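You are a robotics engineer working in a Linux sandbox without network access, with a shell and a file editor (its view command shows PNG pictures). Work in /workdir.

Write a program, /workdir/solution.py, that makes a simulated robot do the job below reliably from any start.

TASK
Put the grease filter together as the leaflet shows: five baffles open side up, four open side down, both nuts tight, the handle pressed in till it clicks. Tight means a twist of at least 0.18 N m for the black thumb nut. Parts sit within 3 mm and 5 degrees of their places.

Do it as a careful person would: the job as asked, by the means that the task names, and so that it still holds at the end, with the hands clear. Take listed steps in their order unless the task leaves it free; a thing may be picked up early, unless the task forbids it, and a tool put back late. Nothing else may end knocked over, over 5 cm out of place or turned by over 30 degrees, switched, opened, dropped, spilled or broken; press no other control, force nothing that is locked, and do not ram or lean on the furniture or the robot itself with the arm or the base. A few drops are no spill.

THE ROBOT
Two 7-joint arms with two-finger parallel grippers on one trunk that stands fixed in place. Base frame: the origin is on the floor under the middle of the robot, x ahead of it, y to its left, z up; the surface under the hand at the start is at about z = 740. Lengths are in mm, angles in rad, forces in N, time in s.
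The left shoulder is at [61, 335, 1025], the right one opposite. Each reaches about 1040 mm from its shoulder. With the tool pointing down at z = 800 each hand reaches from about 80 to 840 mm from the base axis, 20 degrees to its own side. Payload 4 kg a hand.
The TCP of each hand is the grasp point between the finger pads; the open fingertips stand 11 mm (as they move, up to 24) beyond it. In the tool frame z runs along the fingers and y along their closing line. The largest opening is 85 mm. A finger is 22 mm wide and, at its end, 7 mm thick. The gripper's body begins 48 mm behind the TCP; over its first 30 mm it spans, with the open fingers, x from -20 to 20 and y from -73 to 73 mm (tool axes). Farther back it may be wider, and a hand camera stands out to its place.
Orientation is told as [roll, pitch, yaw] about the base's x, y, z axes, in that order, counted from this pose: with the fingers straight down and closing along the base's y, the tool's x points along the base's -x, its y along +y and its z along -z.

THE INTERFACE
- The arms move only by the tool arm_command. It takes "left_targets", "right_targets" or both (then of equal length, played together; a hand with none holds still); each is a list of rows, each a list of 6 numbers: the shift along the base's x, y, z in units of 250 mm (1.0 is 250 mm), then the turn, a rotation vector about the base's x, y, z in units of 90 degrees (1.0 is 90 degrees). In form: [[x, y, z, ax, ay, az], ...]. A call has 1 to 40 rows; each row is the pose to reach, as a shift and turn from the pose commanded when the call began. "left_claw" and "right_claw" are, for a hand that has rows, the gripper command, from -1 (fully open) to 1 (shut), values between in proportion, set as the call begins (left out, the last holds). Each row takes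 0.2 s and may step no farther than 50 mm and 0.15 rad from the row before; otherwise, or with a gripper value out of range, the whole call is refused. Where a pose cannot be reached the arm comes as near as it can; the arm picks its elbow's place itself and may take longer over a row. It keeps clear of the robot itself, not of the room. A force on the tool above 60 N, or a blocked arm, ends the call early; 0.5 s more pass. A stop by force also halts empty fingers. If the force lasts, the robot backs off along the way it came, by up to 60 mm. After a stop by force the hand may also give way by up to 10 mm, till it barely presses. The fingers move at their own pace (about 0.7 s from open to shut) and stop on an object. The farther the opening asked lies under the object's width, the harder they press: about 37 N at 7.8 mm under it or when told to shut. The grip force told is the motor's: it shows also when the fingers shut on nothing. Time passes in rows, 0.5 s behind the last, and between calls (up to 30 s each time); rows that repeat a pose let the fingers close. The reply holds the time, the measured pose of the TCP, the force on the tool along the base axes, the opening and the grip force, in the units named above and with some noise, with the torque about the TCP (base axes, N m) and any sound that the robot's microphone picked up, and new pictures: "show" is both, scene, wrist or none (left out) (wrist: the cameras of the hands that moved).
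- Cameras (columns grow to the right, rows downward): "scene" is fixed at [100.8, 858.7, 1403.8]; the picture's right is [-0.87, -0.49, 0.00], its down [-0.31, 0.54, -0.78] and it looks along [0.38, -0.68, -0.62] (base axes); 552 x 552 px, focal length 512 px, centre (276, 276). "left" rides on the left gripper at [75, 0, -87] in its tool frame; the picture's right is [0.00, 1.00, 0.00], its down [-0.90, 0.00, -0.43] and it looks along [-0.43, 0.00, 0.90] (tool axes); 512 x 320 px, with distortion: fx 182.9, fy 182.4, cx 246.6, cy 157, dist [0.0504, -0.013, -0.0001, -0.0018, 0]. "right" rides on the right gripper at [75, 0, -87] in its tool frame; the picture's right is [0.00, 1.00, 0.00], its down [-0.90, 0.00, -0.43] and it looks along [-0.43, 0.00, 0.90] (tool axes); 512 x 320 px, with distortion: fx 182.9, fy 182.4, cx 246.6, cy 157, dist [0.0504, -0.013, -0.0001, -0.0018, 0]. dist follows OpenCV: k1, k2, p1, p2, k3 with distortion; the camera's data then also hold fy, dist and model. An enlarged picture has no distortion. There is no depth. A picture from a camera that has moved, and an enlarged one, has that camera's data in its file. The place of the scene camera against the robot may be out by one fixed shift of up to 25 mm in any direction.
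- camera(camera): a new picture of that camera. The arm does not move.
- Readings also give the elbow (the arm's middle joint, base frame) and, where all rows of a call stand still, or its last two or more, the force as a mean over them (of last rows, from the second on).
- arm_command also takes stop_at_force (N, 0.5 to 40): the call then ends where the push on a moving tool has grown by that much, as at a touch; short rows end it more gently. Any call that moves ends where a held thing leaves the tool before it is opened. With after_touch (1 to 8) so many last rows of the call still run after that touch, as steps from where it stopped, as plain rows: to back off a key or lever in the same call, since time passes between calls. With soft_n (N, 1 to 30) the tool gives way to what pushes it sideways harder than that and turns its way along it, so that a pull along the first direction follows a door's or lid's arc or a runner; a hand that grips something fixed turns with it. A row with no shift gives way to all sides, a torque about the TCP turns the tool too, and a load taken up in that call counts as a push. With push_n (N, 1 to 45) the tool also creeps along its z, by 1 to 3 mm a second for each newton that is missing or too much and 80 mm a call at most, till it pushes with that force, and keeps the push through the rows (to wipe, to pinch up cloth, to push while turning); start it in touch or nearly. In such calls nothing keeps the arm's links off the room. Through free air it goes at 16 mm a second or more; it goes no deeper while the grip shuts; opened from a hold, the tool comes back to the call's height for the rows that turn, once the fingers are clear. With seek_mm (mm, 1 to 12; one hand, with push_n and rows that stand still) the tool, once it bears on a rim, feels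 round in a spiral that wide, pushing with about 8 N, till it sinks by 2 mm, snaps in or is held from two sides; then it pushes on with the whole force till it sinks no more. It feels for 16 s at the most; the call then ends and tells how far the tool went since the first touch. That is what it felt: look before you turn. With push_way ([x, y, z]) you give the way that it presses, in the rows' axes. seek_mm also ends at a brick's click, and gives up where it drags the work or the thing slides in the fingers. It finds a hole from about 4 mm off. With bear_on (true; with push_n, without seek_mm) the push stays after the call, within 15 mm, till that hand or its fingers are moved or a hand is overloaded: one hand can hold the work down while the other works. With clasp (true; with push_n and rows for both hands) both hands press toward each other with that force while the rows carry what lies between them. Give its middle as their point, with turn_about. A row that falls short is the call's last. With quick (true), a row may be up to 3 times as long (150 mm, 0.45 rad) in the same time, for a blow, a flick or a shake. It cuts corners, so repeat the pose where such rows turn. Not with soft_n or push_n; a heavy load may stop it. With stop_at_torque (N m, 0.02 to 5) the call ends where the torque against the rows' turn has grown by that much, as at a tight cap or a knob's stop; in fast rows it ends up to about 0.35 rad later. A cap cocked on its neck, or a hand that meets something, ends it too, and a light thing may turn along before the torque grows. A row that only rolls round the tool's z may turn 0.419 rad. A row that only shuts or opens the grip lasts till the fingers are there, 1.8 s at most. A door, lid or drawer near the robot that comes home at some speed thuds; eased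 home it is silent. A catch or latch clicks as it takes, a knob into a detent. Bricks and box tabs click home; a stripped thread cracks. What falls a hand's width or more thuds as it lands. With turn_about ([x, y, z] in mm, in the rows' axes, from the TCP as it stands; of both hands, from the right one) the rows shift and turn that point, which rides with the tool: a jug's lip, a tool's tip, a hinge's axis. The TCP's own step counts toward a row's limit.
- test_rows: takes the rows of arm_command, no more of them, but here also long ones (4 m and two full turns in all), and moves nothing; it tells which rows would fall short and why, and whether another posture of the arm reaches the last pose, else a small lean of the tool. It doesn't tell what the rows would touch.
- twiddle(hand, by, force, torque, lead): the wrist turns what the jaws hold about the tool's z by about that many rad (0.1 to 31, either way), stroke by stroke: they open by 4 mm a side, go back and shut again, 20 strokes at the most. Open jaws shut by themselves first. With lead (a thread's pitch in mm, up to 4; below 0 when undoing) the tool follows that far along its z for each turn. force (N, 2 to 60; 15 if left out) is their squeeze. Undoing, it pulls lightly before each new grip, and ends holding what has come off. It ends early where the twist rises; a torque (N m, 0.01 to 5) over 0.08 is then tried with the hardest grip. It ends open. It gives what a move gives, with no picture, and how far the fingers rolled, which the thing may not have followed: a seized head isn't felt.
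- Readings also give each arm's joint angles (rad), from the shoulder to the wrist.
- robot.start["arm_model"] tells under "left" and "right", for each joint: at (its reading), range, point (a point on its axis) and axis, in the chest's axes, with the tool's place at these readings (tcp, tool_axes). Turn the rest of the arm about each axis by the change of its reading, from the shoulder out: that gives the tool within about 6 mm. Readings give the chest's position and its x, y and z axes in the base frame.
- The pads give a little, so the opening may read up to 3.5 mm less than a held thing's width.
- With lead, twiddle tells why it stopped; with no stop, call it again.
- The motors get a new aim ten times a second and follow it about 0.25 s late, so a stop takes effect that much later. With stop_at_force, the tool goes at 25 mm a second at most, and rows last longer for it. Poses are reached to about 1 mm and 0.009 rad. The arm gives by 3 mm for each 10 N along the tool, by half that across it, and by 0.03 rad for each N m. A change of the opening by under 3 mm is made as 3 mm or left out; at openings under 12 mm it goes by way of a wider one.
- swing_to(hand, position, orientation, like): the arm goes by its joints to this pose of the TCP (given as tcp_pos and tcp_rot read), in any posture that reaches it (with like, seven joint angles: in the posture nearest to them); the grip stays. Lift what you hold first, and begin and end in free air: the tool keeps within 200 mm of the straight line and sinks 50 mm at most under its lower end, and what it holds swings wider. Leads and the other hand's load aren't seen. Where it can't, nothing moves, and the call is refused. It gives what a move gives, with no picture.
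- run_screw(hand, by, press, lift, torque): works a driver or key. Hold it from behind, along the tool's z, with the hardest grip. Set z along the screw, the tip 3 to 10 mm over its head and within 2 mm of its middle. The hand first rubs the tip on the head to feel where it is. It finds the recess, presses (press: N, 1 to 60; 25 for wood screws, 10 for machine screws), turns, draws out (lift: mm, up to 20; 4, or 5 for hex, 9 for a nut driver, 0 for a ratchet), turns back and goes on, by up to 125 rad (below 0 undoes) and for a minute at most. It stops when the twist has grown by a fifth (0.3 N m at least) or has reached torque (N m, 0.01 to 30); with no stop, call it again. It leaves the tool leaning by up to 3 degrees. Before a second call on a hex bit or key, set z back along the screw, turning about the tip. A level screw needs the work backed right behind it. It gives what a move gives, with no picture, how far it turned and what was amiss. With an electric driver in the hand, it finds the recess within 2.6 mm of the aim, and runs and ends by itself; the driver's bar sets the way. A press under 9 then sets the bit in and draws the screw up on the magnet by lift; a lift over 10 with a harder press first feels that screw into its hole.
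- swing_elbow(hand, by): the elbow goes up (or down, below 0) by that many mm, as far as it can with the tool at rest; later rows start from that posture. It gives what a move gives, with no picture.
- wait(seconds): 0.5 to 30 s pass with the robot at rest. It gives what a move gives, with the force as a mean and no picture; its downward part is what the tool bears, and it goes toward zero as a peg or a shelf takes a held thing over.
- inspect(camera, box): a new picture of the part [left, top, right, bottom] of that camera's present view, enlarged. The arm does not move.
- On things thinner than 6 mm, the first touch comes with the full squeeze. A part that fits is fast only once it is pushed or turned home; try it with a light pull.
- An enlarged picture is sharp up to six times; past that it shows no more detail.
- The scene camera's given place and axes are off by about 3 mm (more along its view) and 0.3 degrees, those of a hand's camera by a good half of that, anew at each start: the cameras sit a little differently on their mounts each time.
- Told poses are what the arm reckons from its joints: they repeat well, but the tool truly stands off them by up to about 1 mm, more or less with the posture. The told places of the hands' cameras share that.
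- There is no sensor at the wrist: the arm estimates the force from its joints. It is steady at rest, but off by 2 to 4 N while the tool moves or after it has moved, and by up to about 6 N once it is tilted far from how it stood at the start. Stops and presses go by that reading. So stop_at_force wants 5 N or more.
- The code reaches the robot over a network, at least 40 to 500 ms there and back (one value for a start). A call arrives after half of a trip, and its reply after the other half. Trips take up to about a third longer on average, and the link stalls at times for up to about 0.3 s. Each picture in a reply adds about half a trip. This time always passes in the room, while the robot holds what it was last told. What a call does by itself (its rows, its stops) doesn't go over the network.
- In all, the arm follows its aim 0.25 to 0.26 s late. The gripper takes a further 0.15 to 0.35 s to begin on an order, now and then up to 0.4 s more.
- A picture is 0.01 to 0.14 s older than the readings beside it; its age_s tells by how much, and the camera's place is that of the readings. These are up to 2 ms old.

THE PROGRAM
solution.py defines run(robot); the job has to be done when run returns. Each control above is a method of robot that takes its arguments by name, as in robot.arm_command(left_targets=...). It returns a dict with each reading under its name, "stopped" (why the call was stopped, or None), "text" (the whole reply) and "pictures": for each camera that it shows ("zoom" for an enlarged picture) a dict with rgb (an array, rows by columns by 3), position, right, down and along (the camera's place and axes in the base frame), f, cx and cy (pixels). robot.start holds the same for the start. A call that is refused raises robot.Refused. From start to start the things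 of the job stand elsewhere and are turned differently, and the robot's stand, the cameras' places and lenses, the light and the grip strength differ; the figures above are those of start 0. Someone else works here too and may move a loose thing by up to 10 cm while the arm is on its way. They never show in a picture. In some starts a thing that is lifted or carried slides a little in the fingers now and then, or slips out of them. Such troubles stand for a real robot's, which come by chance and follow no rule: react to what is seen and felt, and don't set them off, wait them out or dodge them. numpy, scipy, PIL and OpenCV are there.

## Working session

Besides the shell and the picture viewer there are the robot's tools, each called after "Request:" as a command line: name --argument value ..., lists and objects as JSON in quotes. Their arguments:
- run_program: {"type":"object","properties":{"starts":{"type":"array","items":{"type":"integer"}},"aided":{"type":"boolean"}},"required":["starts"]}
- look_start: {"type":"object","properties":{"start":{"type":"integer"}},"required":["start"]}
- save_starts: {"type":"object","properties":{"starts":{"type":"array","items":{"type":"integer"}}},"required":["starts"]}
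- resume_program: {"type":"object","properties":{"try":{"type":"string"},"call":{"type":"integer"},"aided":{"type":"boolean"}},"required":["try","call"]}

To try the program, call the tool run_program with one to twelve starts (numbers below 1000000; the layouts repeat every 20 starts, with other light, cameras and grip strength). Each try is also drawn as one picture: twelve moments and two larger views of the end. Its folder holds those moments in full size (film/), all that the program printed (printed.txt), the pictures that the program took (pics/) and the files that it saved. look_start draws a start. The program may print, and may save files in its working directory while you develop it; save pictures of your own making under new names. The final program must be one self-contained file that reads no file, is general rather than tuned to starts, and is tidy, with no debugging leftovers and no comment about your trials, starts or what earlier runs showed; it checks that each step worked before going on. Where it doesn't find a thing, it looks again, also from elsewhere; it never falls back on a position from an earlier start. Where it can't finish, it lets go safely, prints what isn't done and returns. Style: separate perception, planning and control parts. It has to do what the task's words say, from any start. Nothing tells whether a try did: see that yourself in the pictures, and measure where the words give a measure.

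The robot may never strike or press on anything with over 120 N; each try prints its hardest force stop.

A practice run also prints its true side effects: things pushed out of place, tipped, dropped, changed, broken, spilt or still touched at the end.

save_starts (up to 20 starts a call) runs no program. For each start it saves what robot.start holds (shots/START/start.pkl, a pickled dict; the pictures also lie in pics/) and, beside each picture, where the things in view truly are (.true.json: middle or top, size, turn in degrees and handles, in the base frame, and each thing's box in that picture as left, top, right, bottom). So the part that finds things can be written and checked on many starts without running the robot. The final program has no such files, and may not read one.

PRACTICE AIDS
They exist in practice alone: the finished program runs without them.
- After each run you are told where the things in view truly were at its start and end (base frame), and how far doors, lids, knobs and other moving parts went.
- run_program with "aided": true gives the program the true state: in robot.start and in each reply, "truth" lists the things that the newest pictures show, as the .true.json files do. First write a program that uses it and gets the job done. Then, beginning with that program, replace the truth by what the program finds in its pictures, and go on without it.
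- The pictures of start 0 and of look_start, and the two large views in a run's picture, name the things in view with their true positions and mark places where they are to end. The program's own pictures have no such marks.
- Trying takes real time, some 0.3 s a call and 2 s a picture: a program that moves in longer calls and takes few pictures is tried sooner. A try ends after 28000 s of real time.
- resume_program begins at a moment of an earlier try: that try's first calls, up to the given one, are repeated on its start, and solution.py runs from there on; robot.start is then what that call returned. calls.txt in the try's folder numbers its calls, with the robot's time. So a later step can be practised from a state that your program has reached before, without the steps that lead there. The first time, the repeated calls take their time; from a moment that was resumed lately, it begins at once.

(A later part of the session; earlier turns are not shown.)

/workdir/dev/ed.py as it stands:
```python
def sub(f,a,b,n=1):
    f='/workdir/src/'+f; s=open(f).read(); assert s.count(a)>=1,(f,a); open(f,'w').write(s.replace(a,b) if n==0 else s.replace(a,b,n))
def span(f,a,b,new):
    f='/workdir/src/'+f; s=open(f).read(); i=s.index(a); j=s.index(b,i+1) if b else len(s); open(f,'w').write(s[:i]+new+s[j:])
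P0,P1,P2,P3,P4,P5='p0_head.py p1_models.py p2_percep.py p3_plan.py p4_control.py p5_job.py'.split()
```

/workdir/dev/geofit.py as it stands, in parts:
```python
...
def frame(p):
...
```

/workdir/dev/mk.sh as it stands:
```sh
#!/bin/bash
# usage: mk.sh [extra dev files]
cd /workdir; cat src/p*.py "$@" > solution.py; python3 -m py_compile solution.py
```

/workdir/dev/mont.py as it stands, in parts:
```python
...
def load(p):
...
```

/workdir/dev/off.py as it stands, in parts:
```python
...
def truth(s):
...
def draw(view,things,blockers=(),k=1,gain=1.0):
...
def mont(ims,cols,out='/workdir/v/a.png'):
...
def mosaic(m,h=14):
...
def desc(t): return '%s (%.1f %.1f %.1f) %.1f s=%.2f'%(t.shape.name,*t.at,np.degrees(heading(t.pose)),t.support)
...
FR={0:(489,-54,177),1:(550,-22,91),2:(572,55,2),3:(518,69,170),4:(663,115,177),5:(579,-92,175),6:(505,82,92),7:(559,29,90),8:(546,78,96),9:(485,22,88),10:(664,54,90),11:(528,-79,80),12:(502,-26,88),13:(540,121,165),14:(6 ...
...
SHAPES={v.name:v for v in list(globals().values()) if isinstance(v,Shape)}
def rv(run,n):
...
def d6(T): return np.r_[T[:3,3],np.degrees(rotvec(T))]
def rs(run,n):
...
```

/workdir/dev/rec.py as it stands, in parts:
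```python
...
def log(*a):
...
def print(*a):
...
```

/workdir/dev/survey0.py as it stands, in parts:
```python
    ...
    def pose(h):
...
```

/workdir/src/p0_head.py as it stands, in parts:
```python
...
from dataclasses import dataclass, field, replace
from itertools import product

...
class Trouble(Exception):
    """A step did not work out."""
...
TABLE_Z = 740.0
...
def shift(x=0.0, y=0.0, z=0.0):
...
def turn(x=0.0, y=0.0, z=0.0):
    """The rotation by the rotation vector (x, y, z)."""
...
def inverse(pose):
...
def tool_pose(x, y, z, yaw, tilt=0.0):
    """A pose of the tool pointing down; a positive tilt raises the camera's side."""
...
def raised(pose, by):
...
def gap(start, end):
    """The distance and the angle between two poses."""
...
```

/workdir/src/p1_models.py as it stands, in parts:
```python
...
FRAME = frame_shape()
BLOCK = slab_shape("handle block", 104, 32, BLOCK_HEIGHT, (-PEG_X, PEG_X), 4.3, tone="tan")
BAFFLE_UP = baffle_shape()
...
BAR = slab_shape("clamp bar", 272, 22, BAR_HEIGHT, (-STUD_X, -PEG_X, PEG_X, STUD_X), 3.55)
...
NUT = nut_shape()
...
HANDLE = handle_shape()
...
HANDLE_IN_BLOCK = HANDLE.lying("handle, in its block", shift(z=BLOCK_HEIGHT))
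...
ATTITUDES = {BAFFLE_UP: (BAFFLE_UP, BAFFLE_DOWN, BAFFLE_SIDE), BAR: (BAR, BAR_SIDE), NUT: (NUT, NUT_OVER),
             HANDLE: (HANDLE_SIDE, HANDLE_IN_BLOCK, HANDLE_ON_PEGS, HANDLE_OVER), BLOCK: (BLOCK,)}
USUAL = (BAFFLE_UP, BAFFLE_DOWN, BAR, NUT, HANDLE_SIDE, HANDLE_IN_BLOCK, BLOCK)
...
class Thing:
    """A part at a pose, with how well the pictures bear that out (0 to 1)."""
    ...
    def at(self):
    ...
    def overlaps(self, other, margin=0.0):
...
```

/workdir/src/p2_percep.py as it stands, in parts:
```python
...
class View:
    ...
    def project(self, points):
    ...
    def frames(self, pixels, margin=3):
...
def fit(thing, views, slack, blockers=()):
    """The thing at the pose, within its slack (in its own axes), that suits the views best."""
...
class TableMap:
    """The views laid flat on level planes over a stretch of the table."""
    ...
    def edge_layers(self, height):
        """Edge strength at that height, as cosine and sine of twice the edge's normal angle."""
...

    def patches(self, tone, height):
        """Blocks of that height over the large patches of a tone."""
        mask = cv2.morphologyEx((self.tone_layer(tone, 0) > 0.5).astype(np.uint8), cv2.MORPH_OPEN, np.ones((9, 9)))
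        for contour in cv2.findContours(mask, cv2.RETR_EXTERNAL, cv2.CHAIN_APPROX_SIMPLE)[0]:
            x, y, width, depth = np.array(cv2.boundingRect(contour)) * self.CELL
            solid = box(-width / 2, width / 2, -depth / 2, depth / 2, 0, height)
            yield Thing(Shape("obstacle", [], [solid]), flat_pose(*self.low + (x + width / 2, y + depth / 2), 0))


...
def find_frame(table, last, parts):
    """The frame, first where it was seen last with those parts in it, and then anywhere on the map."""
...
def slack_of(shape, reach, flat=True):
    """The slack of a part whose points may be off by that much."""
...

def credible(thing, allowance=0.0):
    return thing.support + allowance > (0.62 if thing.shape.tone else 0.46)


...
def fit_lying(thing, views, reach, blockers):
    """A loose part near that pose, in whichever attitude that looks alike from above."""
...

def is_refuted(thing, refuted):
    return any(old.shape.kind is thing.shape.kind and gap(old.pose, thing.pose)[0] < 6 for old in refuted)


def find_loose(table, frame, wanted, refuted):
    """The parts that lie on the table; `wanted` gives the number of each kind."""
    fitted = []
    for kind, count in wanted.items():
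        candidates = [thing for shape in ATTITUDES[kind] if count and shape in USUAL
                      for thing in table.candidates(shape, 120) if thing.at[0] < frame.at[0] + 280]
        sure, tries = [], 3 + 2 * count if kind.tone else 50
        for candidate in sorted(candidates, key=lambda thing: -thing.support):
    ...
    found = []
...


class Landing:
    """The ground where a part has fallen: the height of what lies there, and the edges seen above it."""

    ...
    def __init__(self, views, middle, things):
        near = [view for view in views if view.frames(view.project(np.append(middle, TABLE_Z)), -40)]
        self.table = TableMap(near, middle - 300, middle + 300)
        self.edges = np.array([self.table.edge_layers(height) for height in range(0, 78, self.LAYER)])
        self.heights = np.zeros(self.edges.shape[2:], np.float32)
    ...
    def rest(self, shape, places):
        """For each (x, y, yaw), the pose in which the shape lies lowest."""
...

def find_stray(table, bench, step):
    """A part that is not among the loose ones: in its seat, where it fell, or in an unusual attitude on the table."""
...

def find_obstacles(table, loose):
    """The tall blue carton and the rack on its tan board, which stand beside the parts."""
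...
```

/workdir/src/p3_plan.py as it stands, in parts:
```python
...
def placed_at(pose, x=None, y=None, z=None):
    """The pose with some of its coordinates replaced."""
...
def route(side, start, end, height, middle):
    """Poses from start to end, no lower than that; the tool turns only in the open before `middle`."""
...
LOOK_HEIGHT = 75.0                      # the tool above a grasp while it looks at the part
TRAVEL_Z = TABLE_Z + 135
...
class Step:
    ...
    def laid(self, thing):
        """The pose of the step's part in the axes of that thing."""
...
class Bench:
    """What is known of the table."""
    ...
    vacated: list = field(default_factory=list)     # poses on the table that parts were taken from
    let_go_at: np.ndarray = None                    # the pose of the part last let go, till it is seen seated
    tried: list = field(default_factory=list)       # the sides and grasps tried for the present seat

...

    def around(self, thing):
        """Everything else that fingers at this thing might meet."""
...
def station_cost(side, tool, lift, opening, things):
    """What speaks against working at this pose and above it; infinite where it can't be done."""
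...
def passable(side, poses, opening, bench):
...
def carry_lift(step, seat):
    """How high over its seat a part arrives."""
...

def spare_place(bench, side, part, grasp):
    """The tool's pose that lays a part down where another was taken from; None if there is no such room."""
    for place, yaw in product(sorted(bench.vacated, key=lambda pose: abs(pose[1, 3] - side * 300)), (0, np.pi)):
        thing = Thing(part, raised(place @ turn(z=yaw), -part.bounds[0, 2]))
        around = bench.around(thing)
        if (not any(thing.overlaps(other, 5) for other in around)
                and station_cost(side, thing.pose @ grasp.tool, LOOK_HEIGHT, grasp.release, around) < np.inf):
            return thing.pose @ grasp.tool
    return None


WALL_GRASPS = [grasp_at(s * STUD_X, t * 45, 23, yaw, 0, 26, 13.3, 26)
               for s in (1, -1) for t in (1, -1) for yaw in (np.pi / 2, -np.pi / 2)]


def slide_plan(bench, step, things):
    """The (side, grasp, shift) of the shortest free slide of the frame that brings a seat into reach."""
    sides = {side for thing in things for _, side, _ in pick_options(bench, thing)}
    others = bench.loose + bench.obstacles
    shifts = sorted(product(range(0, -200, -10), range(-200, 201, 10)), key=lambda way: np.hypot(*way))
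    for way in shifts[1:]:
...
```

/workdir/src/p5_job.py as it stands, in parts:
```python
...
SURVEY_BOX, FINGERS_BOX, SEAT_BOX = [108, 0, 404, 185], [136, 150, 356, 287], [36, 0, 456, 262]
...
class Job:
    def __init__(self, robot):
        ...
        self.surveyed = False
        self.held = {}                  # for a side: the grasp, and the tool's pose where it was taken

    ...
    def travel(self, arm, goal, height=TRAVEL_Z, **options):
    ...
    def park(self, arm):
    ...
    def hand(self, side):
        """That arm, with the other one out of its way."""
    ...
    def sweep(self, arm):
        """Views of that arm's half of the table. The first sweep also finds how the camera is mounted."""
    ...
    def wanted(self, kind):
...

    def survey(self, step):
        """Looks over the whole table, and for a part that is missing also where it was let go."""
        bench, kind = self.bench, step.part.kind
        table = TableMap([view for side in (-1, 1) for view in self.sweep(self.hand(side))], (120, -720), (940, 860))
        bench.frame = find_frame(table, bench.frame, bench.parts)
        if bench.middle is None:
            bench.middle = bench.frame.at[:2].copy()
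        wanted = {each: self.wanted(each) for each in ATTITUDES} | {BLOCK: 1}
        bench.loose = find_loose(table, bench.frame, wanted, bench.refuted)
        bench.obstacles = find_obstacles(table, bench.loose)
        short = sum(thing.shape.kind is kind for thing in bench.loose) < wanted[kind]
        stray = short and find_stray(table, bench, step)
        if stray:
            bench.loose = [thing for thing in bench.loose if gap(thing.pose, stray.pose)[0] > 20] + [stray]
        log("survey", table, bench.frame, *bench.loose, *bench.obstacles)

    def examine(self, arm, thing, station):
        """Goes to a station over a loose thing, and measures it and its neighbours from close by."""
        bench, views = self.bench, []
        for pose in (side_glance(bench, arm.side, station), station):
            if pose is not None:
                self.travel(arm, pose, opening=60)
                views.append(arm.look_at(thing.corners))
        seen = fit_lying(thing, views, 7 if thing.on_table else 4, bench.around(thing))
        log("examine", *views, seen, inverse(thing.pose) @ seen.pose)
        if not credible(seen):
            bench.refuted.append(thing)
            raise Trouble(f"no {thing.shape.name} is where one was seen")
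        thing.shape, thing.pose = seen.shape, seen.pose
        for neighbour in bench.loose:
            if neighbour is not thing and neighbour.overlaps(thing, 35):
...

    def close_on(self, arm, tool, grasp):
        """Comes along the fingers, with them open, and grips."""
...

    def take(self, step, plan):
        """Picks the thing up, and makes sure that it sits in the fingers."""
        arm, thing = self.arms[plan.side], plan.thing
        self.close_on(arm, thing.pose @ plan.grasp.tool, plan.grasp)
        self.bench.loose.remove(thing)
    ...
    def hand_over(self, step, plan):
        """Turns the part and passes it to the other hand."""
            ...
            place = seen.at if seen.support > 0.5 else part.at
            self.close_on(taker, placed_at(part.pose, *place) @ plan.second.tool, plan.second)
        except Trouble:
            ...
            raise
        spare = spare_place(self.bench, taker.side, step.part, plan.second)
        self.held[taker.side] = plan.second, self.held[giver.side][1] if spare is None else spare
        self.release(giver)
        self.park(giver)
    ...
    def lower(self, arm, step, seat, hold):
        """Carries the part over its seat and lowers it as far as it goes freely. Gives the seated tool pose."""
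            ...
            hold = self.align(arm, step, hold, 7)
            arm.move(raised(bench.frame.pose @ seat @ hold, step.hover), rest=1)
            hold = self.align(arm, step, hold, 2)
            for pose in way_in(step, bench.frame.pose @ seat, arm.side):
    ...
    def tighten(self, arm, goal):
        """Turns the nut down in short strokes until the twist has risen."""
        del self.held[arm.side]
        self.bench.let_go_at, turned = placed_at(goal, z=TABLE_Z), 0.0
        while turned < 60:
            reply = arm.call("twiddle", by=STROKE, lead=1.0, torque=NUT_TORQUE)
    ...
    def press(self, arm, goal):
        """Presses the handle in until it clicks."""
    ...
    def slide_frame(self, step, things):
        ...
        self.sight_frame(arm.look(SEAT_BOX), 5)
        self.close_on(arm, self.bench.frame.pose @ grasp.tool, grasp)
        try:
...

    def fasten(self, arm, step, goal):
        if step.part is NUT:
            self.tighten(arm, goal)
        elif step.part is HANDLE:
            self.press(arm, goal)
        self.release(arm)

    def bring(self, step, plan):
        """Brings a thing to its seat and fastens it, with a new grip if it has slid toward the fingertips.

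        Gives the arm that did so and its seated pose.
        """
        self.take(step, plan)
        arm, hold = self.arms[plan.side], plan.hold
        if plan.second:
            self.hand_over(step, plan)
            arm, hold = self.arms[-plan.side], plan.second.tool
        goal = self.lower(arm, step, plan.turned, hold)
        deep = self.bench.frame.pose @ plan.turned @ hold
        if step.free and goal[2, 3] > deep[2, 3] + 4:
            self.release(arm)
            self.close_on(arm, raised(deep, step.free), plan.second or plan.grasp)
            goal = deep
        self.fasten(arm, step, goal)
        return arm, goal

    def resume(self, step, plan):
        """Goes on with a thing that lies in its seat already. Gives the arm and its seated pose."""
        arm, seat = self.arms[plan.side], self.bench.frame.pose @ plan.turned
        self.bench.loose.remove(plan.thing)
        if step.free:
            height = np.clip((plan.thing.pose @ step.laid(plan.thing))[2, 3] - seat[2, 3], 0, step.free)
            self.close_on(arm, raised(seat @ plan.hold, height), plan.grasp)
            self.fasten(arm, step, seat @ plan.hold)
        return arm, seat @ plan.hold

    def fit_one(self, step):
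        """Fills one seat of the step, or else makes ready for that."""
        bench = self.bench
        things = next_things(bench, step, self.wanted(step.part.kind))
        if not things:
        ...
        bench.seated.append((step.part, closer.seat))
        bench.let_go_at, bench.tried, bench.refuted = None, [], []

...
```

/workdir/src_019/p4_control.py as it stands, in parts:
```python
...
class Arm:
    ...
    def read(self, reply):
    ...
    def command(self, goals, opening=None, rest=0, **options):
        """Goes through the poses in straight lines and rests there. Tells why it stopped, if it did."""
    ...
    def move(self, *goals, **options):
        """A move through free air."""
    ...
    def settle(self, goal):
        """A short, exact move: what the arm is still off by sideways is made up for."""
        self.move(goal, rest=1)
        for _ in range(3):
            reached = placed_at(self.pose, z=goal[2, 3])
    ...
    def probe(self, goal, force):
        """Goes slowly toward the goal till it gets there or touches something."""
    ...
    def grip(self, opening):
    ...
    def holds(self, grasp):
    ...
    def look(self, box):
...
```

```bash
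cd /workdir; for s in 43 45 46; do echo == $s; grep -E 'DROP|strays|in seat|handover$' runs/028_start$s/log.txt | cut -c1-270 | head -9; done; echo; grep -v -e '~' -e obstacle runs/028_start45/log.txt | awk '/DROP/{f=1} f' | grep -v -E '^     <(nut|handle|clamp|down)' | head -32 | cut -c1-170
```

```text
== 43
 301 DROP baffle, open side up [516.5  94.2 818. ] baffle[512, 104, 772]
 354 strays <up [511.4 106.  762.3] -113.3 s=0.74>(up [-26.  -2.]) <up [511.4 106.  762.6] -113.2 s=0.73>(up [-26.  -3.]) <up [511.8 106.1 762.8] 66.9 s=0.71>(up [24.  2.])
 732 plan side 1 cost 6.8 <up [ 504.1 -128.7  740. ] 10.7 s=0.69> grasp [-45.    0.    3.8] tilt 0 w 36 seat [-25.    0.   12.3] handover
 942 DROP nut [642.7  48.1 801.3] mb nut[644, 49, 796]
 996 strays <nut [643.1  48.6 786.2] 169.8 s=0.82>(up [5. 1.]) <nut [643.1  48.6 788.3] 169.8 s=0.81> <nut [644.1  48.8 786.2] -3.2 s=0.79>(up [5. 2.])
 996 plan side 1 cost 0.0 <nut [643.1  48.6 786.2] 169.8 s=0.82>(up [5. 1.]) grasp [0. 0. 4.] tilt 0 w 28 seat [-127.     0.    42.4] in seat
1332 DROP nut [344.2 -23.5 818.1] mb nut[325, -17, 747]
== 45
 131 DROP baffle, open side up [484.3 -57.8 818.1]
== 46
 248 DROP baffle, open side up [504.6  30.3 784.8]
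 474 strays <up [456.7 473.  741.2] -0.4 s=0.66> <up [504.2  31.2 743.5] -179.1 s=0.48>(up [ -0. -10.]) <up [405.8 592.8 744.7] -24.2 s=0.48>(up [-6.  4.])
 639 strays <up [405.9 592.7 741.2] -24.1 s=0.74> <up [405.9 592.7 741.2] -24.1 s=0.74> <up [456.5 473.  741.2] -0.4 s=0.68>
 813 strays <up [405.9 592.8 741.2] -24.2 s=0.75> <up [498.9  27.4 794.6] 1.0 s=0.51>(up [-1.  9.]) <up [500.   31.5 743.7] -179.5 s=0.49>(up [ -1. -10.])
 982 strays <up [405.7 592.7 741.2] -24.2 s=0.72> <down [498.8 -13.9 796.9] -179.1 s=0.64>(up [ -1. -20.]) <down [498.1  20.1 794.6] 0.5 s=0.59>(up [ -1. -33.])
1097 strays <down [498.7 -11.9 797.6] -178.8 s=0.60>(up [ -0. -27.]) <up [418.1 396.6 757.8] -179.8 s=0.56>(up [ 0. -7.]) <up [418.1 396.6 757.6] -179.8 s=0.56>(up [-0. -7.])
1097 plan side 1 cost 6.8 <down [498.7 -11.9 797.6] -178.8 s=0.60>(up [ -0. -27.]) grasp [-45.    0.    6.3] tilt 0 w 36 seat [-50.   0.   3.] handover

 131 DROP baffle, open side up [484.3 -57.8 818.1]
 176 survey
     #32-47
     <frame [578.7 -91.9 740. ] 175.6 s=0.70>
     <up [571.6 454.5 740. ] 157.0 s=0.70>
     <up [565.7 367.4 740. ] 0.5 s=0.68>
     <up [612.6 299.4 740. ] 171.5 s=0.65>
 176 plan side 1 cost 15.6 <up [571.6 454.5 740. ] 157.0 s=0.70> grasp [ 0.7 16.8 10.6] tilt 29 w 2 seat [-100.    0.    3.]
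 212 examine #48 #49 <up [569.5 454.4 740. ] 157.3 s=0.78> [1.9 0.9 0.  0.  0.  0.4]
 222 grip l [551.8 443.3 770.6] w=2.3 F=[-1.4, -0.9, 0.0] 
 223 lifted #50 <up [569.2 453.7 817.5] 157.2 s=0.79>
 228 hold #51 <up [ 677.9 -100.6  817.7] 85.8 s=0.70> [-0.4 -0.2 -0.3  0.   0.   0.1]
 228 frame #51 <frame [579.2 -91.8 740.3] 175.9 s=0.73> [0.5 0.1]
 230 hold #52 <up [679.6 -98.7 784.6] 85.8 s=0.81> [-0.2 -0.1 -0.2  0.  -0.  -0.1]
 230 frame #52 <frame [579.7 -91.1 739.9] 175.9 s=0.79> [0.6 0.7]
 246 lowered l [662.9 -84.7 773.8] w=2.3 F=[-0.1, 0.0, 0.6]  [-0.3  0.4  0.4 -0.1 -0.1  0.1]
 251 frame #53 <frame [579.3 -90.4 740. ] 176.2 s=0.71> [-0.4  0.7]
 251 confirm #53 <up [679.1 -97.5 743. ] 85.9 s=0.78> [-0.4 -0.1  0.   0.   0.  -0.3]
 251 plan side 1 cost 9.1 <up [612.6 299.4 740. ] 171.5 s=0.65> grasp [-25.   16.8   5.5] tilt 0 w 2 seat [100.   0.   3.]
 258 examine #54 #55 <up [611.3 298.7 740. ] 171.4 s=0.81> [ 1.2  0.9  0.   0.   0.  -0. ]
 266 grip l [633.7 278.6 768.5] w=2.3 F=[0.9, -0.7, -0.2] 
 267 lifted #56 <up [611.2 298.4 818.4] 171.7 s=0.65>
 272 hold #57 <up [479.2 -84.3 818. ] -93.9 s=0.71> [-0.   0.2 -0.3 -0.  -0.   0. ]
 272 frame #57 <frame [580.  -90.3 740.1] 176.3 s=0.72> [0.7 0.1]
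 273 hold #58 <up [480.6 -84.5 791. ] -93.7 s=0.65> [-0.2 -0.6  0.2  0.   0.2  0.3]
 273 frame #58 <frame [580.1 -90.4 740.1] 176.2 s=0.66> [ 0.2 -0.1]
 287 lowered l [504.7 -64.1 817.6] w=2.3 F=[1.1, 0.1, 0.3] touch [ -3.6   5.6 -46.   -0.5  -0.4  -0.1]
 288 hold #59 <up [479.  -83.4 815.9] -93.6 s=0.63> [ 0.1 -0.5  0.2  0.   0.1  0.1]
 288 frame #59 <frame [579.8 -90.2 740. ] 176.2 s=0.61> [-0.3  0.2]
 289 hold #60 <up [480.6 -83.7 786.8] -93.6 s=0.79>(up [-5. -0.]) [-0.2  0.1 -4.2 -0.1  3.  -0.1]
 289 frame #60 <frame [580.  -89.7 740.4] 176.3 s=0.66> [0.1 0.5]
 300 lowered l [504.2 -60.9 817.7] w=2.3 F=[-1.0, 2.2, 5.1] touch [ -5.    4.9 -43.3  -0.2  -0.3  -0.3]
```

```bash
cd /workdir; for s in 45 46; do echo == $s; awk '/survey/{n++} n<=2 && /^     </' runs/028_start$s/log.txt | grep -E '<(up|down|frame)' | cut -c1-70 | paste - - - ; done; cat > /tmp/t13.py <<'E'
exec(open('/workdir/dev/off.py').read())
ims=[]
for run in ('028_start45','028_start46'):
    d=pickle.load(open(sorted(glob.glob(f'runs/{run}/drop*.pkl'))[0],'rb')); print([(t['name'],t['centre'],t['yaw'],t['tilt']) for t in d['truth']])
    vs,T=rs(run,d['next']); m=TableMap(vs,(200,-620),(900,700)); ims.append(Image.fromarray(mosaic(m,15)).rotate(90,expand=True))
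    v=rv(run,d['ns'][0]); ims.append(draw(v,[],gain=190/np.percentile(v.grey,90)))
mont(ims,2)
E
python3 /tmp/t13.py
```

```text
== 45
     <frame [578.7 -91.9 740. ] 175.6 s=0.76>	     <down [ 527.3 -261.6  740. ] 9.6 s=0.94>	     <down [ 536.3 -515.7  740. ] 9.4 s=0.94>
     <down [ 574.1 -344.2  740. ] 178.3 s=0.92>	     <down [ 611.1 -400.9  740. ] 178.7 s=0.90>	     <up [571.4 454.3 740. ] 157.2 s=0.72>
     <up [598.7 193.4 740. ] 9.7 s=0.72>	     <up [565.5 367.6 740. ] 0.5 s=0.69>	     <up [613.5 299.5 740. ] 171.4 s=0.64>
     <up [597.5  99.  740. ] 167.1 s=0.53>	     <frame [578.7 -91.9 740. ] 175.6 s=0.70>	     <down [ 536.4 -515.6  740. ] 9.3 s=0.94>
     <down [ 527.3 -261.6  740. ] 9.6 s=0.93>	     <down [ 574.  -344.2  740. ] 178.3 s=0.93>	     <down [ 611.  -400.9  740. ] 178.7 s=0.91>
     <up [571.6 454.5 740. ] 157.0 s=0.70>	     <up [565.7 367.4 740. ] 0.5 s=0.68>	     <up [612.6 299.4 740. ] 171.5 s=0.65>
     <down [ 220.3 -346.9  740. ] 89.7 s=0.62>	     <down [222.  353.9 740. ] 89.9 s=0.61>	
== 46
     <frame [504.3  81.8 740. ] 91.7 s=0.63>	     <down [ 483.8 -366.6  740. ] 15.4 s=0.91>	     <down [ 478.9 -192.1  740. ] 2.6 s=0.88>
     <down [ 500.4 -255.   740. ] 177.9 s=0.88>	     <up [406.  592.9 740. ] 155.9 s=0.75>	     <up [483.4 398.4 740. ] 178.3 s=0.72>
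     <up [457.3 274.9 740. ] -0.9 s=0.70>	     <up [499.  338.5 740. ] 0.1 s=0.70>	     <down [ 401.2 -100.9  740. ] 178.1 s=0.67>
     <up [456.7 473.5 740. ] -0.1 s=0.66>	     <frame [503.7  81.4 740. ] 91.6 s=0.67>	     <down [ 478.6 -192.   740. ] 2.6 s=0.91>
     <down [ 483.6 -366.4  740. ] 15.4 s=0.89>	     <down [ 500.1 -255.1  740. ] 177.8 s=0.87>	     <up [406.  592.6 740. ] 155.9 s=0.75>
     <down [ 401.  -100.5  740. ] 177.9 s=0.66>	     <up [456.8 473.5 740. ] -0.1 s=0.66>	     <down [190.4 367.2 740. ] 90.2 s=0.47>
[]
[]
```

View /workdir/v/a.png

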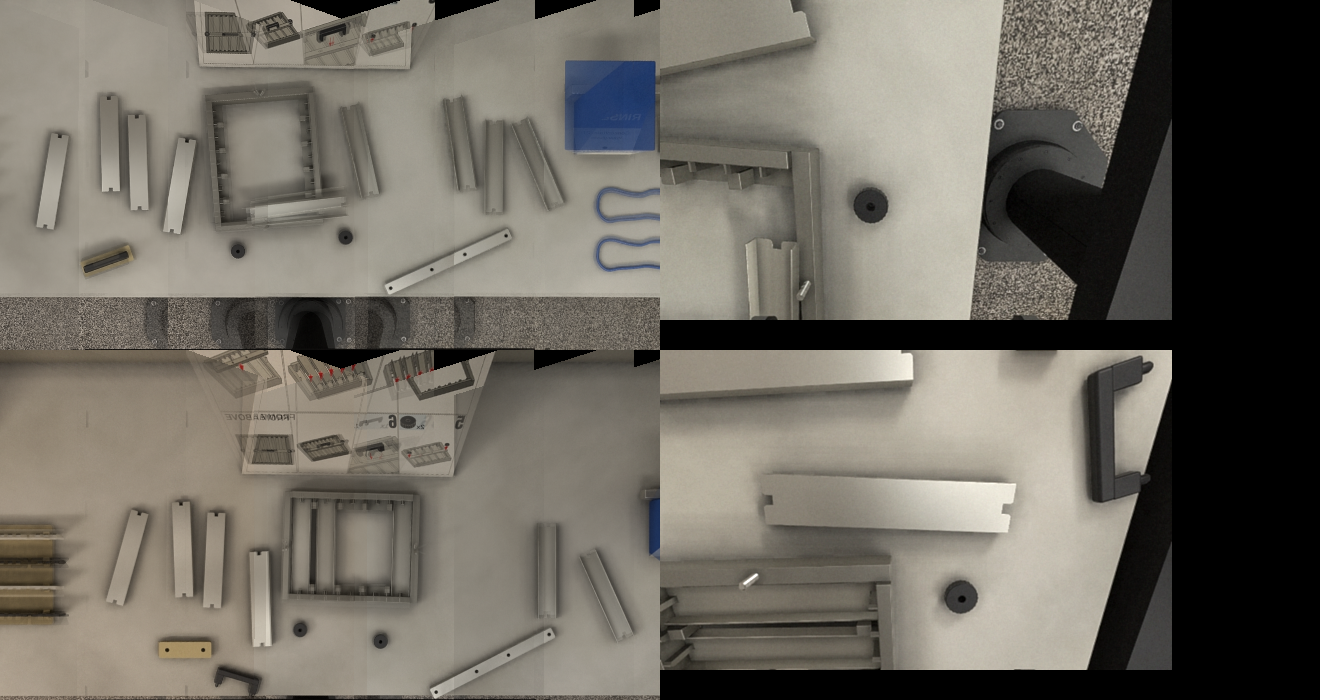

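```bash
cd /workdir; cat > /tmp/t14.py <<'E'
exec(open('/workdir/dev/off.py').read())
for run in ['019_start%d'%s for s in range(30,42)]+['028_start43','028_start45','028_start46']:
    vs,T=rs(run,1); m=TableMap(vs,(120,-720),(400,860))
    prof=m.edge_layers(0)[0].mean(0); k=prof.argmax(); p2=prof.copy(); p2[max(0,k-5):k+6]=0
    print(run,m.grid[0,k,0],prof[k].round(2),m.grid[0,p2.argmax(),0],p2.max().round(2),'frame x',T[0][1][0,3].round(),'min x',min(p[0,3] for n,p,s,b in T).round())
d=pickle.load(open(sorted(glob.glob(f'runs/028_start46/drop*.pkl'))[0],'rb'))
vs,T=rs('028_start46',d['next']); cs=[rv('028_start46',n) for n in d['ns']]
things=[Thing(FRAME,T[0][1])]+[Thing(SHAPES[n],p) for n,p in d['things'][1:3]]
ims=[]
for seat in d['seats']:
    for name,V in (('survey',vs),('close',cs)):
        for fl in (True,False):
            f=fit(Thing(BAFFLE_UP,seat),V,slack_of(BAFFLE_UP,4,fl),things); print(name,fl,desc(f),d6(inverse(seat)@f.pose).round(1))
    if not ims: ims=[draw(v,[f],things,gain=190/np.percentile(v.grey,90)) for v in cs]
mont(ims,2)
E
python3 /tmp/t14.py
```

```text
019_start30 398.0 0.42 160.0 0.36 frame x 662.0 min x 426.0
019_start31 252.0 0.82 162.0 0.45 frame x 526.0 min x 301.0
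019_start32 252.0 0.73 194.0 0.39 frame x 501.0 min x 307.0
019_start33 302.0 0.81 162.0 0.47 frame x 542.0 min x 371.0
019_start34 352.0 0.74 162.0 0.43 frame x 647.0 min x 403.0
019_start35 202.0 0.78 162.0 0.44 frame x 424.0 min x 252.0
019_start36 352.0 0.79 164.0 0.41 frame x 606.0 min x 380.0
019_start37 302.0 0.78 162.0 0.44 frame x 570.0 min x 363.0
019_start38 252.0 0.73 194.0 0.4 frame x 451.0 min x 274.0
019_start39 252.0 0.71 160.0 0.41 frame x 546.0 min x 301.0
019_start40 252.0 0.79 194.0 0.44 frame x 488.0 min x 291.0
019_start41 252.0 0.76 194.0 0.42 frame x 547.0 min x 281.0
028_start43 250.0 0.69 162.0 0.4 frame x 517.0 min x 296.0
028_start45 302.0 0.81 162.0 0.45 frame x 579.0 min x 374.0
028_start46 200.0 0.64 162.0 0.37 frame x 504.0 min x 231.0
survey True baffle, open side up (504.5 30.5 743.0) -178.9 s=0.47 [ 0.  -0.1  0.   0.   0.  -0.6]
survey False baffle, open side up (504.6 31.6 744.0) -178.9 s=0.58 [-0.1 -1.2  1.  -4.1 -0.2 -0.6]
close True baffle, open side up (505.7 31.3 743.0) -179.0 s=0.64 [-1.2 -0.9  0.   0.   0.  -0.6]
close False baffle, open side up (505.6 31.5 742.6) -179.1 s=0.66 [-1.2 -1.1 -0.4  0.5  0.  -0.8]
survey True baffle, open side up (501.9 132.6 743.0) -178.2 s=0.28 [-0.3 -2.3  0.   0.   0.   0.1]
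survey False baffle, open side up (501.9 132.9 742.9) -178.6 s=0.29 [-0.3 -2.5 -0.1 -1.9  0.4 -0.3]
close True baffle, open side up (502.8 134.9 743.0) -178.2 s=0.27 [-1.3 -4.6  0.   0.   0.   0.1]
close False baffle, open side up (503.1 135.2 746.6) -178.2 s=0.34 [-1.6 -4.8  3.6  6.1 -0.2  0.2]
survey True baffle, open side up (503.4 81.6 743.0) -178.8 s=0.21 [-0.3 -1.2  0.   0.   0.  -0.5]
survey False baffle, open side up (504.1 74.8 743.3) -174.6 s=0.20 [ -0.8   5.6   0.3 -13.6   0.    3.8]
close True baffle, open side up (504.8 80.8 743.0) -177.7 s=0.22 [-1.7 -0.4  0.   0.   0.   0.6]
close False baffle, open side up (504.4 74.4 743.7) -175.5 s=0.21 [ -1.2   6.    0.7 -11.6   0.1   2.9]
```

View /workdir/v/a.png

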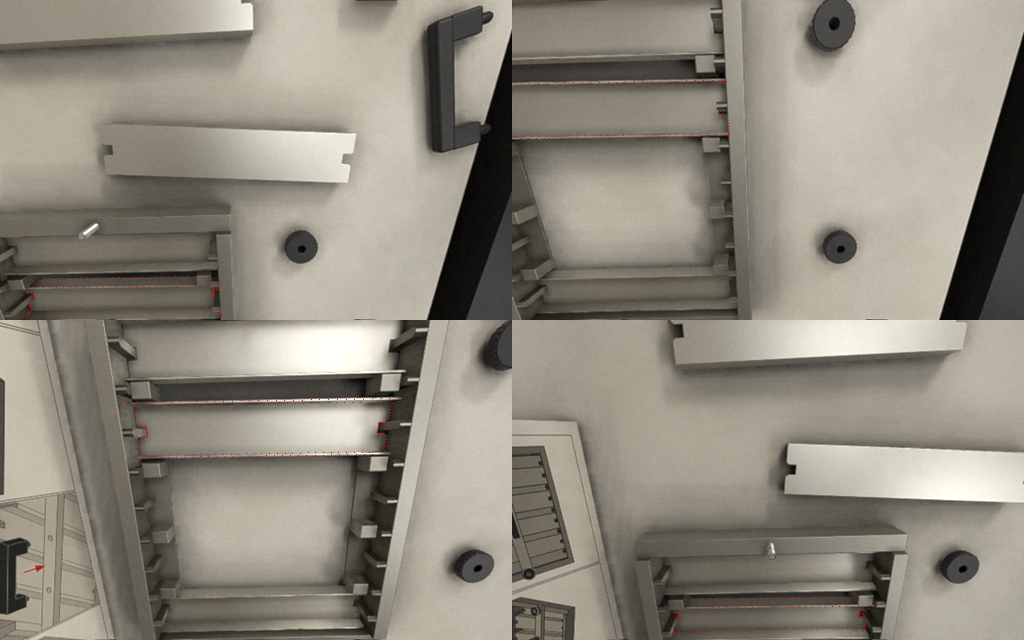

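```bash
cd /workdir; python3 - <<'E'
exec(open('/workdir/dev/ed.py').read())
# perception
sub(P2,'''    def patches(self, tone, height):''','''    def front_edge(self, before):
        """The x of the table's front edge, the longest straight edge before that x."""
        xs = self.grid[0, :, 0]
        lengths = self.edge_layers(0)[0].mean(0) * (xs < before)
        return xs[lengths.argmax()]

    def patches(self, tone, height):''')
span(P2,"def find_loose(","class Landing:",'''def table_candidates(table, bench, shapes, others):
    """The likeliest places for those shapes on the table, clear of the others."""
    front, back = table.front_edge(bench.middle[0] - 140), bench.middle[0] + 280
    things = [thing for shape in shapes for thing in table.candidates(shape, 120) if front < thing.at[0] < back]
    for thing in sorted(things, key=lambda thing: -thing.support):
        if not (bench.refutes(thing) or any(thing.overlaps(other, -3) for other in others)):
            yield thing


def find_loose(table, bench, wanted):
    """The parts that lie on the table in their usual attitudes; `wanted` gives the number of each kind."""
    fitted = []
    for kind, count in wanted.items():
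        shapes, taken = [shape for shape in ATTITUDES[kind] if count and shape in USUAL], [bench.frame]
        for candidate in islice(table_candidates(table, bench, shapes, taken), 8 if kind.tone else 50):
            fitted.append(fit_lying(candidate, table.views, 5, [bench.frame]))
            if kind.tone:
                fitted[-1].support = 0.47 * (fitted[-1].support + candidate.support)
            if fitted[-1].support > (0.75 if kind.tone else 0.6):
                taken.append(fitted[-1])
            if len(taken) > count:
                break
    found = []
    for thing in sorted(fitted, key=lambda thing: -thing.support):
        if (credible(thing) and not any(thing.overlaps(other, -3) for other in found)
                and sum(other.shape.kind is thing.shape.kind for other in found) < wanted[thing.shape.kind]):
            found.append(thing)
    return found + [Thing(BLOCK, thing.pose) for thing in found if thing.shape is HANDLE_IN_BLOCK]


def find_toppled(table, bench, kind):
    """Fits of a part that may lie on the table in an unusual attitude."""
    shapes = [shape for shape in ATTITUDES[kind] if shape not in USUAL]
    candidates = table_candidates(table, bench, shapes, [bench.frame, *bench.loose, *bench.obstacles])
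    return [fit(thing, table.views, slack_of(thing.shape, 5), [bench.frame]) for thing in islice(candidates, 10)]


''')
span(P2,"def is_refuted(","def table_candidates(","")
span(P2,"def find_stray(","def find_obstacles(",'''def find_fallen(views, bench, step, start):
    """Fits of a part that was let go at that pose: in one of the step's seats, or however it has come to rest."""
    things = [bench.frame, *bench.parts, *bench.loose]
    landing = Landing(views, start[:2, 3], things)
    candidates = [thing for shape in ATTITUDES[step.part.kind] for thing in landing.candidates(shape, start, 8)]
    candidates += [Thing(step.part, raised(bench.frame.pose @ seat, height))
                   for seat in step.seats for height in {0, step.free}]
    return [fit(thing, views, slack_of(thing.shape, 4, thing.on_table), things) for thing in candidates]


''')
sub(P2,'''        near = [view for view in views if view.frames(view.project(np.append(middle, TABLE_Z)), -40)]
        self.table = TableMap(near, middle - 300, middle + 300)
''','''        self.table = TableMap(views, middle - 300, middle + 300)
''')
sub(P2,"def credible(thing, allowance=0.0):\n    return thing.support + allowance >","def credible(thing):\n    return thing.support >")
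sub(P0,"from itertools import product","from itertools import islice, product")
# planning
sub(P3,"    let_go_at: np.ndarray = None                    # the pose of the part last let go, till it is seen seated\n","    released: list = field(default_factory=list)    # the parts as they stood when they left the hands\n")
sub(P3,'''    def around(self, thing):''','''    def refutes(self, thing):
        return any(old.shape.kind is thing.shape.kind and gap(old.pose, thing.pose)[0] < 6 for old in self.refuted)

    def knows(self, thing):
        """Whether a part of that kind is known to be at that place, or under it."""
        return any(other.shape.kind is thing.shape.kind and np.hypot(*(other.at - thing.at)[:2]) < 9
                   for other in self.parts + self.loose)

    def around(self, thing):''')
span(P3,"def spare_place(","WALL_GRASPS",'''def spare_place(bench, side, part, grasp):
    """The part as that hand could lay it down where another was taken from."""
    def cost(thing):
        around = bench.around(thing)
        return (station_cost(side, thing.pose @ grasp.tool, LOOK_HEIGHT, grasp.release, around)
                + 100 * sum(thing.overlaps(other, 5) for other in around) + 0.01 * abs(thing.at[1] - side * 300))

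    return min((Thing(part, raised(place @ turn(z=yaw), -part.bounds[0, 2]))
                for place in bench.vacated for yaw in np.arange(4) * np.pi / 2), key=cost)


def search_stops(bench, place):
    """The side and the tool's poses from which its camera looks down round a place."""
    options = {side: [tool_pose(min(place[0] + x, bench.middle[0] + 60), place[1] + side * (50 + y), 930, side * np.pi / 2)
                      for x, y in ((-70, 70), (-70, -70), (50, -70), (50, 70))] for side in (1, -1)}
    options = {side: [pose for pose in poses if passable(side, [pose], 85, bench)] for side, poses in options.items()}
    return max(options.items(), key=lambda option: (len(option[1]), option[0] * place[1]))


''')
# control
sub(P4,'''        """A short, exact move: what the arm is still off by sideways is made up for."""
        self.move(goal, rest=1)
''','''        """A short, guarded, exact move: what the arm is still off by sideways is made up for."""
        self.move(goal, rest=1, stop_at_force=25)
''')
# job
span(P5,"    def survey(self, step):","    def examine(",'''    def survey(self, step):
        """Looks over the whole table."""
        bench, kind = self.bench, step.part.kind
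        table = TableMap([view for side in (-1, 1) for view in self.sweep(self.hand(side))], (120, -720), (940, 860))
        bench.frame = find_frame(table, bench.frame, bench.parts)
        if bench.middle is None:
            bench.middle = bench.frame.at[:2].copy()
        bench.loose = find_loose(table, bench, {each: self.wanted(each) for each in ATTITUDES} | {BLOCK: 1})
        bench.obstacles = find_obstacles(table, bench.loose)
        if sum(thing.shape.kind is kind for thing in bench.loose) < self.wanted(kind):
            self.search(step, table)
        log("survey", table, bench.frame, *bench.loose, *bench.obstacles)

    def search(self, step, table):
        """Looks for a missing part: toppled on the table, and from close by where one left the hand."""
        bench = self.bench
        fits = find_toppled(table, bench, step.part.kind)
        for lost in [thing for thing in bench.released if thing.shape.kind is step.part.kind and not bench.knows(thing)][-2:]:
            side, stops = search_stops(bench, lost.at)
            arm, views = self.hand(side), []
            for stop in stops:
                self.travel(arm, stop, opening=85)
                views.append(arm.look(SURVEY_BOX))
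            fits += find_fallen(views or table.views, bench, step, lost.pose)
            log("searched", lost, *views)
        fits = [thing for thing in fits if credible(thing) and not bench.refutes(thing) and not bench.knows(thing)]
        log("strays", *sorted(fits, key=merit)[:-4:-1])
        bench.loose += sorted(fits, key=merit)[-1:]

''')
span(P5,"    def close_on(","    def take(",'''    def close_on(self, arm, thing, grasp):
        """Comes along the fingers, with them open, and grips the thing."""
        tool = thing.pose @ grasp.tool
        arm.move(tool @ shift(z=-42), opening=grasp.approach, rest=2)
        arm.settle(tool @ shift(z=-30))
        arm.probe(tool, 8)
        if (inverse(tool) @ arm.pose)[2, 3] < -2.5:
            raise Trouble(f"the fingers met something on their way to the {thing.shape.name}")
        arm.grip(0)
        self.held[arm.side] = grasp, thing
        log("grip", arm)
        if not arm.holds(grasp):
            raise Trouble(f"the grip is not as wide as the {thing.shape.name}")

    def release(self, arm):
        if arm.side in self.held:
            grasp, thing = self.held.pop(arm.side)
            if not self.held:
                self.bench.released.append(Thing(thing.shape, arm.pose @ inverse(grasp.tool)))
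            arm.grip(grasp.release)

    def let_go(self):
        """Puts back what the hands hold and lifts them clear."""
        for side, arm in self.arms.items():
            if side in self.held:
                grasp, thing = self.held[side]
                origin = thing.pose @ grasp.tool
                if arm.holds(grasp) and gap(arm.aim, origin)[0] > 12:
                    with suppress(Trouble):
                        self.travel(arm, raised(origin, 60))
                        arm.probe(origin, 6)
                self.release(arm)
            if arm.pose[2, 3] < TRAVEL_Z:
                arm.command([placed_at(arm.aim, z=TRAVEL_Z)])

''')
sub(P5,"self.close_on(arm, thing.pose @ plan.grasp.tool, plan.grasp)","self.close_on(arm, thing, plan.grasp)")
sub(P5,"self.close_on(taker, placed_at(part.pose, *place) @ plan.second.tool, plan.second)","self.close_on(taker, Thing(step.part, placed_at(part.pose, *place)), plan.second)")
sub(P5,'''        spare = spare_place(self.bench, taker.side, step.part, plan.second)
        self.held[taker.side] = plan.second, self.held[giver.side][1] if spare is None else spare
''','''        self.held[taker.side] = plan.second, spare_place(self.bench, taker.side, step.part, plan.second)
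''')
sub(P5,'''        del self.held[arm.side]
        self.bench.let_go_at, turned = placed_at(goal, z=TABLE_Z), 0.0
''','''        self.held[arm.side] = self.held[arm.side][0], Thing(NUT, goal @ inverse(self.held[arm.side][0].tool))
        turned = 0.0
''')
sub(P5,"self.close_on(arm, self.bench.frame.pose @ grasp.tool, grasp)","self.close_on(arm, self.bench.frame, grasp)")
span(P5,"    def fasten(","    def fit_one(",'''    def fasten(self, arm, step, goal):
        """Drives home the part that the hand holds in its seat, and leaves it there in any case."""
        try:
            if step.part is NUT:
                self.tighten(arm, goal)
            elif step.part is HANDLE:
                self.press(arm, goal)
        finally:
            self.release(arm)

    def bring(self, step, plan):
        """Brings a thing to its seat and fastens it, with a new grip if it has slid toward the fingertips.

        Gives the arm that did so and its seated pose.
        """
        self.take(step, plan)
        arm, hold = self.arms[plan.side], plan.hold
        if plan.second:
            self.hand_over(step, plan)
            arm, hold = self.arms[-plan.side], plan.second.tool
        goal = self.lower(arm, step, plan.turned, hold)
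        seat = self.bench.frame.pose @ plan.turned
        if step.free and goal[2, 3] > (seat @ hold)[2, 3] + 4:
            self.release(arm)
            self.close_on(arm, Thing(step.part, raised(seat, step.free)), replace(plan.second or plan.grasp, tool=hold))
            goal = seat @ hold
        self.fasten(arm, step, goal)
        return arm, goal

    def resume(self, step, plan):
        """Goes on with a thing that lies in its seat already. Gives the arm and its seated pose."""
        arm, seat = self.arms[plan.side], self.bench.frame.pose @ plan.turned
        self.bench.loose.remove(plan.thing)
        if step.free:
            height = np.clip((plan.thing.pose @ step.laid(plan.thing))[2, 3] - seat[2, 3], 0, step.free)
            self.close_on(arm, Thing(step.part, raised(seat, height)), plan.grasp)
            self.fasten(arm, step, seat @ plan.hold)
        return arm, seat @ plan.hold

''')
sub(P5,'''        self.held[arm.side] = self.held[arm.side][0], Thing(NUT, goal @ inverse(self.held[arm.side][0].tool))
''','')
sub(P5,"bench.let_go_at, bench.tried, bench.refuted = None, [], []","bench.tried, bench.refuted = [], []")
sub(P5,"# for a side: the grasp, and the tool's pose where it was taken","# for a side: the grasp, and the thing where it may be put back")
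sub(P5,"            arm.move(raised(bench.frame.pose @ seat @ hold, step.hover), rest=1)\n","            arm.move(raised(bench.frame.pose @ seat @ hold, step.hover), rest=1, stop_at_force=25)\n")
E
cat > dev/x_drop.py <<'E'

# ---- dev: injected drops
import random
_lower=Job.lower; _done=set(); _R=random.Random()
def _dlower(self,arm,step,seat,hold):
    key=(step.name,len(step.seats))
    if not _done: _R.seed(int(arm.robot.start['left_tcp_pos'][0]*1000+arm.robot.start['right_tcp_pos'][1]*77+self.bench.frame.at[0]//20))
    first=key not in _done; _done.add(key)
    if first and _R.random()<(0.3 if step.part.kind is BAFFLE_UP else 0.7):
        b=self.bench
        arrival=raised(b.frame.pose@seat@hold,carry_lift(step,seat))
        path=route(arm.side,arm.aim,arrival,arrival[2,3],b.middle)
        if _R.random()<0.2: path+=[raised(b.frame.pose@seat@hold,step.hover)]*3; k=len(path)-2
        else: k=max(1,len(path)-_R.randint(2,7))
        arm.move(*path[:k])
        arm.command(path[k:k+2]+path[k:k+2][-1:]*2,opening=self.held[arm.side][0].width+14)
        self.release(arm); self.let_go(); self.park(arm); p=b.released[-1].at
        T=[t for t in arm.robot.camera(camera='scene').get('truth',[]) if t['name']!='filter frame' and np.hypot(*(np.array(t['centre'][:2])-p[:2]))<200 and t['name'][-3:]==(step.part.kind.name.split(',')[0])[-3:]]
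        log('DROP',step.part.name,p,*['%s yaw %d tilt %d'%(np.round(t['centre']).astype(int).tolist(),t['yaw'],t['tilt']) for t in T if not any(np.linalg.norm(np.array(t['centre'][:2])-o.at[:2])<4 and o.shape.kind is step.part.kind for o in b.parts+b.loose)])
        raise Trouble('injected drop')
    return _lower(self,arm,step,seat,hold)
Job.lower=_dlower
_p2=print
def print(*a):
    if 'injected' in a[0]: return
    _p2(*a)
E
cat >> dev/rec.py <<'E'
_ff=find_fallen
def find_fallen(views,bench,step,start):
    pickle.dump(dict(ns=[v.n for v in views],mount=views[0].mount,part=step.part.name,step=step.name,seats=step.seats,start=start,frame=bench.frame.pose,seated=[(s.name,p) for s,p in bench.seated],loose=[(t.shape.name,t.pose) for t in bench.loose]),open('fallen%03d.pkl'%views[0].n,'wb'))
    return _ff(views,bench,step,start)
E
dev/mk.sh dev/rec.py dev/x_drop.py
cat > /tmp/t15.py <<'E'
exec(open('/workdir/dev/off.py').read())
import time
for run,n in (('028_start45',32),('028_start46',1),('019_start30',1)):
    vs,T=rs(run,n); table=TableMap(vs,(120,-720),(940,860)); b=Bench(frame=Thing(FRAME,T[0][1])); b.middle=b.frame.at[:2]
    t0=time.time(); b.loose=find_loose(table,b,{BAFFLE_UP:9,BAR:1,NUT:2,HANDLE:1,BLOCK:1}); print(run,time.time()-t0,[(t.shape.name[-6:],round(t.support,2)) for t in b.loose])
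    b.obstacles=find_obstacles(table,b.loose)
    for k in (BAFFLE_UP,BAR,NUT,HANDLE): print('  ',desc(max(find_toppled(table,b,k),key=merit)))
    print(search_stops(b,b.frame.at)[0],len(search_stops(b,b.frame.at)[1]),time.time()-t0)
E
python3 /tmp/t15.py
```

```text
028_start45 33.96880316734314 [('e down', 0.94), ('e down', 0.93), ('e down', 0.93), ('e down', 0.91), ('nut', 0.83), ('nut', 0.8), (' block', 0.8), ('mp bar', 0.71), ('ide up', 0.7), ('ide up', 0.68), ('ide up', 0.65), ('ide up', 0.52), ('e down', 0.48), (' block', 1.0)]
   baffle, on its side (613.6 -373.8 740.0) -1.7 s=0.31
   clamp bar, on its side (588.7 -198.2 740.0) 174.4 s=0.34
   nut, upside down (828.3 -61.4 740.0) 0.0 s=0.46
   handle, on its pegs (580.6 -682.6 740.0) 89.7 s=0.53
-1 4 67.91706824302673
028_start46 27.44827103614807 [('e down', 0.91), ('e down', 0.88), ('e down', 0.88), ('nut', 0.82), (' block', 0.8), ('mp bar', 0.79), ('ide up', 0.75), ('ide up', 0.72), ('nut', 0.71), ('ide up', 0.7), ('ide up', 0.7), ('s side', 0.68), ('e down', 0.67), ('ide up', 0.66)]
   baffle, on its side (541.8 -578.9 740.0) -90.3 s=0.35
   clamp bar, on its side (774.3 320.5 740.0) 18.2 s=0.48
   nut, upside down (699.6 133.4 740.0) 0.0 s=0.47
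   handle, upside down (372.6 -623.0 740.0) 89.3 s=0.52
1 4 63.05049514770508
019_start30 22.802743911743164 [('e down', 0.91), ('e down', 0.87), ('nut', 0.86), ('e down', 0.86), ('e down', 0.84), ('nut', 0.83), ('s side', 0.81), (' block', 0.77), ('mp bar', 0.75), ('ide up', 0.72), ('ide up', 0.72), ('ide up', 0.68), ('ide up', 0.67), ('ide up', 0.64)]
   baffle, on its side (652.7 -156.7 740.0) 0.0 s=0.34
   clamp bar, on its side (721.0 -229.4 740.0) 170.7 s=0.39
   nut, upside down (887.9 -146.6 740.0) 0.0 s=0.59
   handle, upside down (574.2 -624.3 740.0) 89.8 s=0.56
1 3 57.27696228027344
```

```bash
cd /workdir; cat > /tmp/t15.py <<'E'
exec(open('/workdir/dev/off.py').read())
out=[]
for s in range(20):
    T=truth(s); 
    if not T: T=[t for f in glob.glob(f'shots/{s}/**/*.true.json',recursive=True) for t in json.load(open(f))['things']]
    P=[t for t in T if any(k in t['name'] for k in('baffle','bar','nut','handle'))]; L=[t['centre'][0] for t in T if t['name']=='leaflet']
    out.append((s,round(max(t['centre'][0] for t in P)-FR[s][0]) if P else None,round(L[0]-FR[s][0]) if L else None))
print(out)
import re
print([round(max(p[0,3] for n,p,s,b in pickle.load(open(f,'rb'))[2][1:] if n!='obstacle')-pickle.load(open(f,'rb'))[2][0][1][0,3]) for f in sorted(glob.glob('runs/0[12]*/survey001.pkl'))])
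vs,T=rs('028_start45',32); table=TableMap(vs,(120,-720),(940,860)); b=Bench(frame=Thing(FRAME,T[0][1])); b.middle=b.frame.at[:2]
print([desc(t) for t in find_loose(table,b,{BAFFLE_UP:9})][-2:])
E
python3 /tmp/t15.py
```

```text
[(0, None, None), (1, None, None), (2, None, None), (3, 95, None), (4, 67, None), (5, None, None), (6, None, None), (7, None, None), (8, 71, 268), (9, 66, 229), (10, 100, None), (11, None, None), (12, 41, 305), (13, None, None), (14, None, None), (15, 218, 307), (16, None, None), (17, None, None), (18, None, None), (19, 72, 251)]
[114, 35, 104, 35, 94, 58, -1, 112, 70, 65, 102, 62, 41, 174, 33, 219, 141, 87, 167, 72, 116, 35, 105, 94, 35, -4, 111, 65, 105, -159, -153, -153, 95, 35, -4]
['baffle, open side up (597.9 99.0 740.0) 166.9 s=0.52', 'baffle, open side down (728.2 784.0 740.0) 90.4 s=0.48']
```

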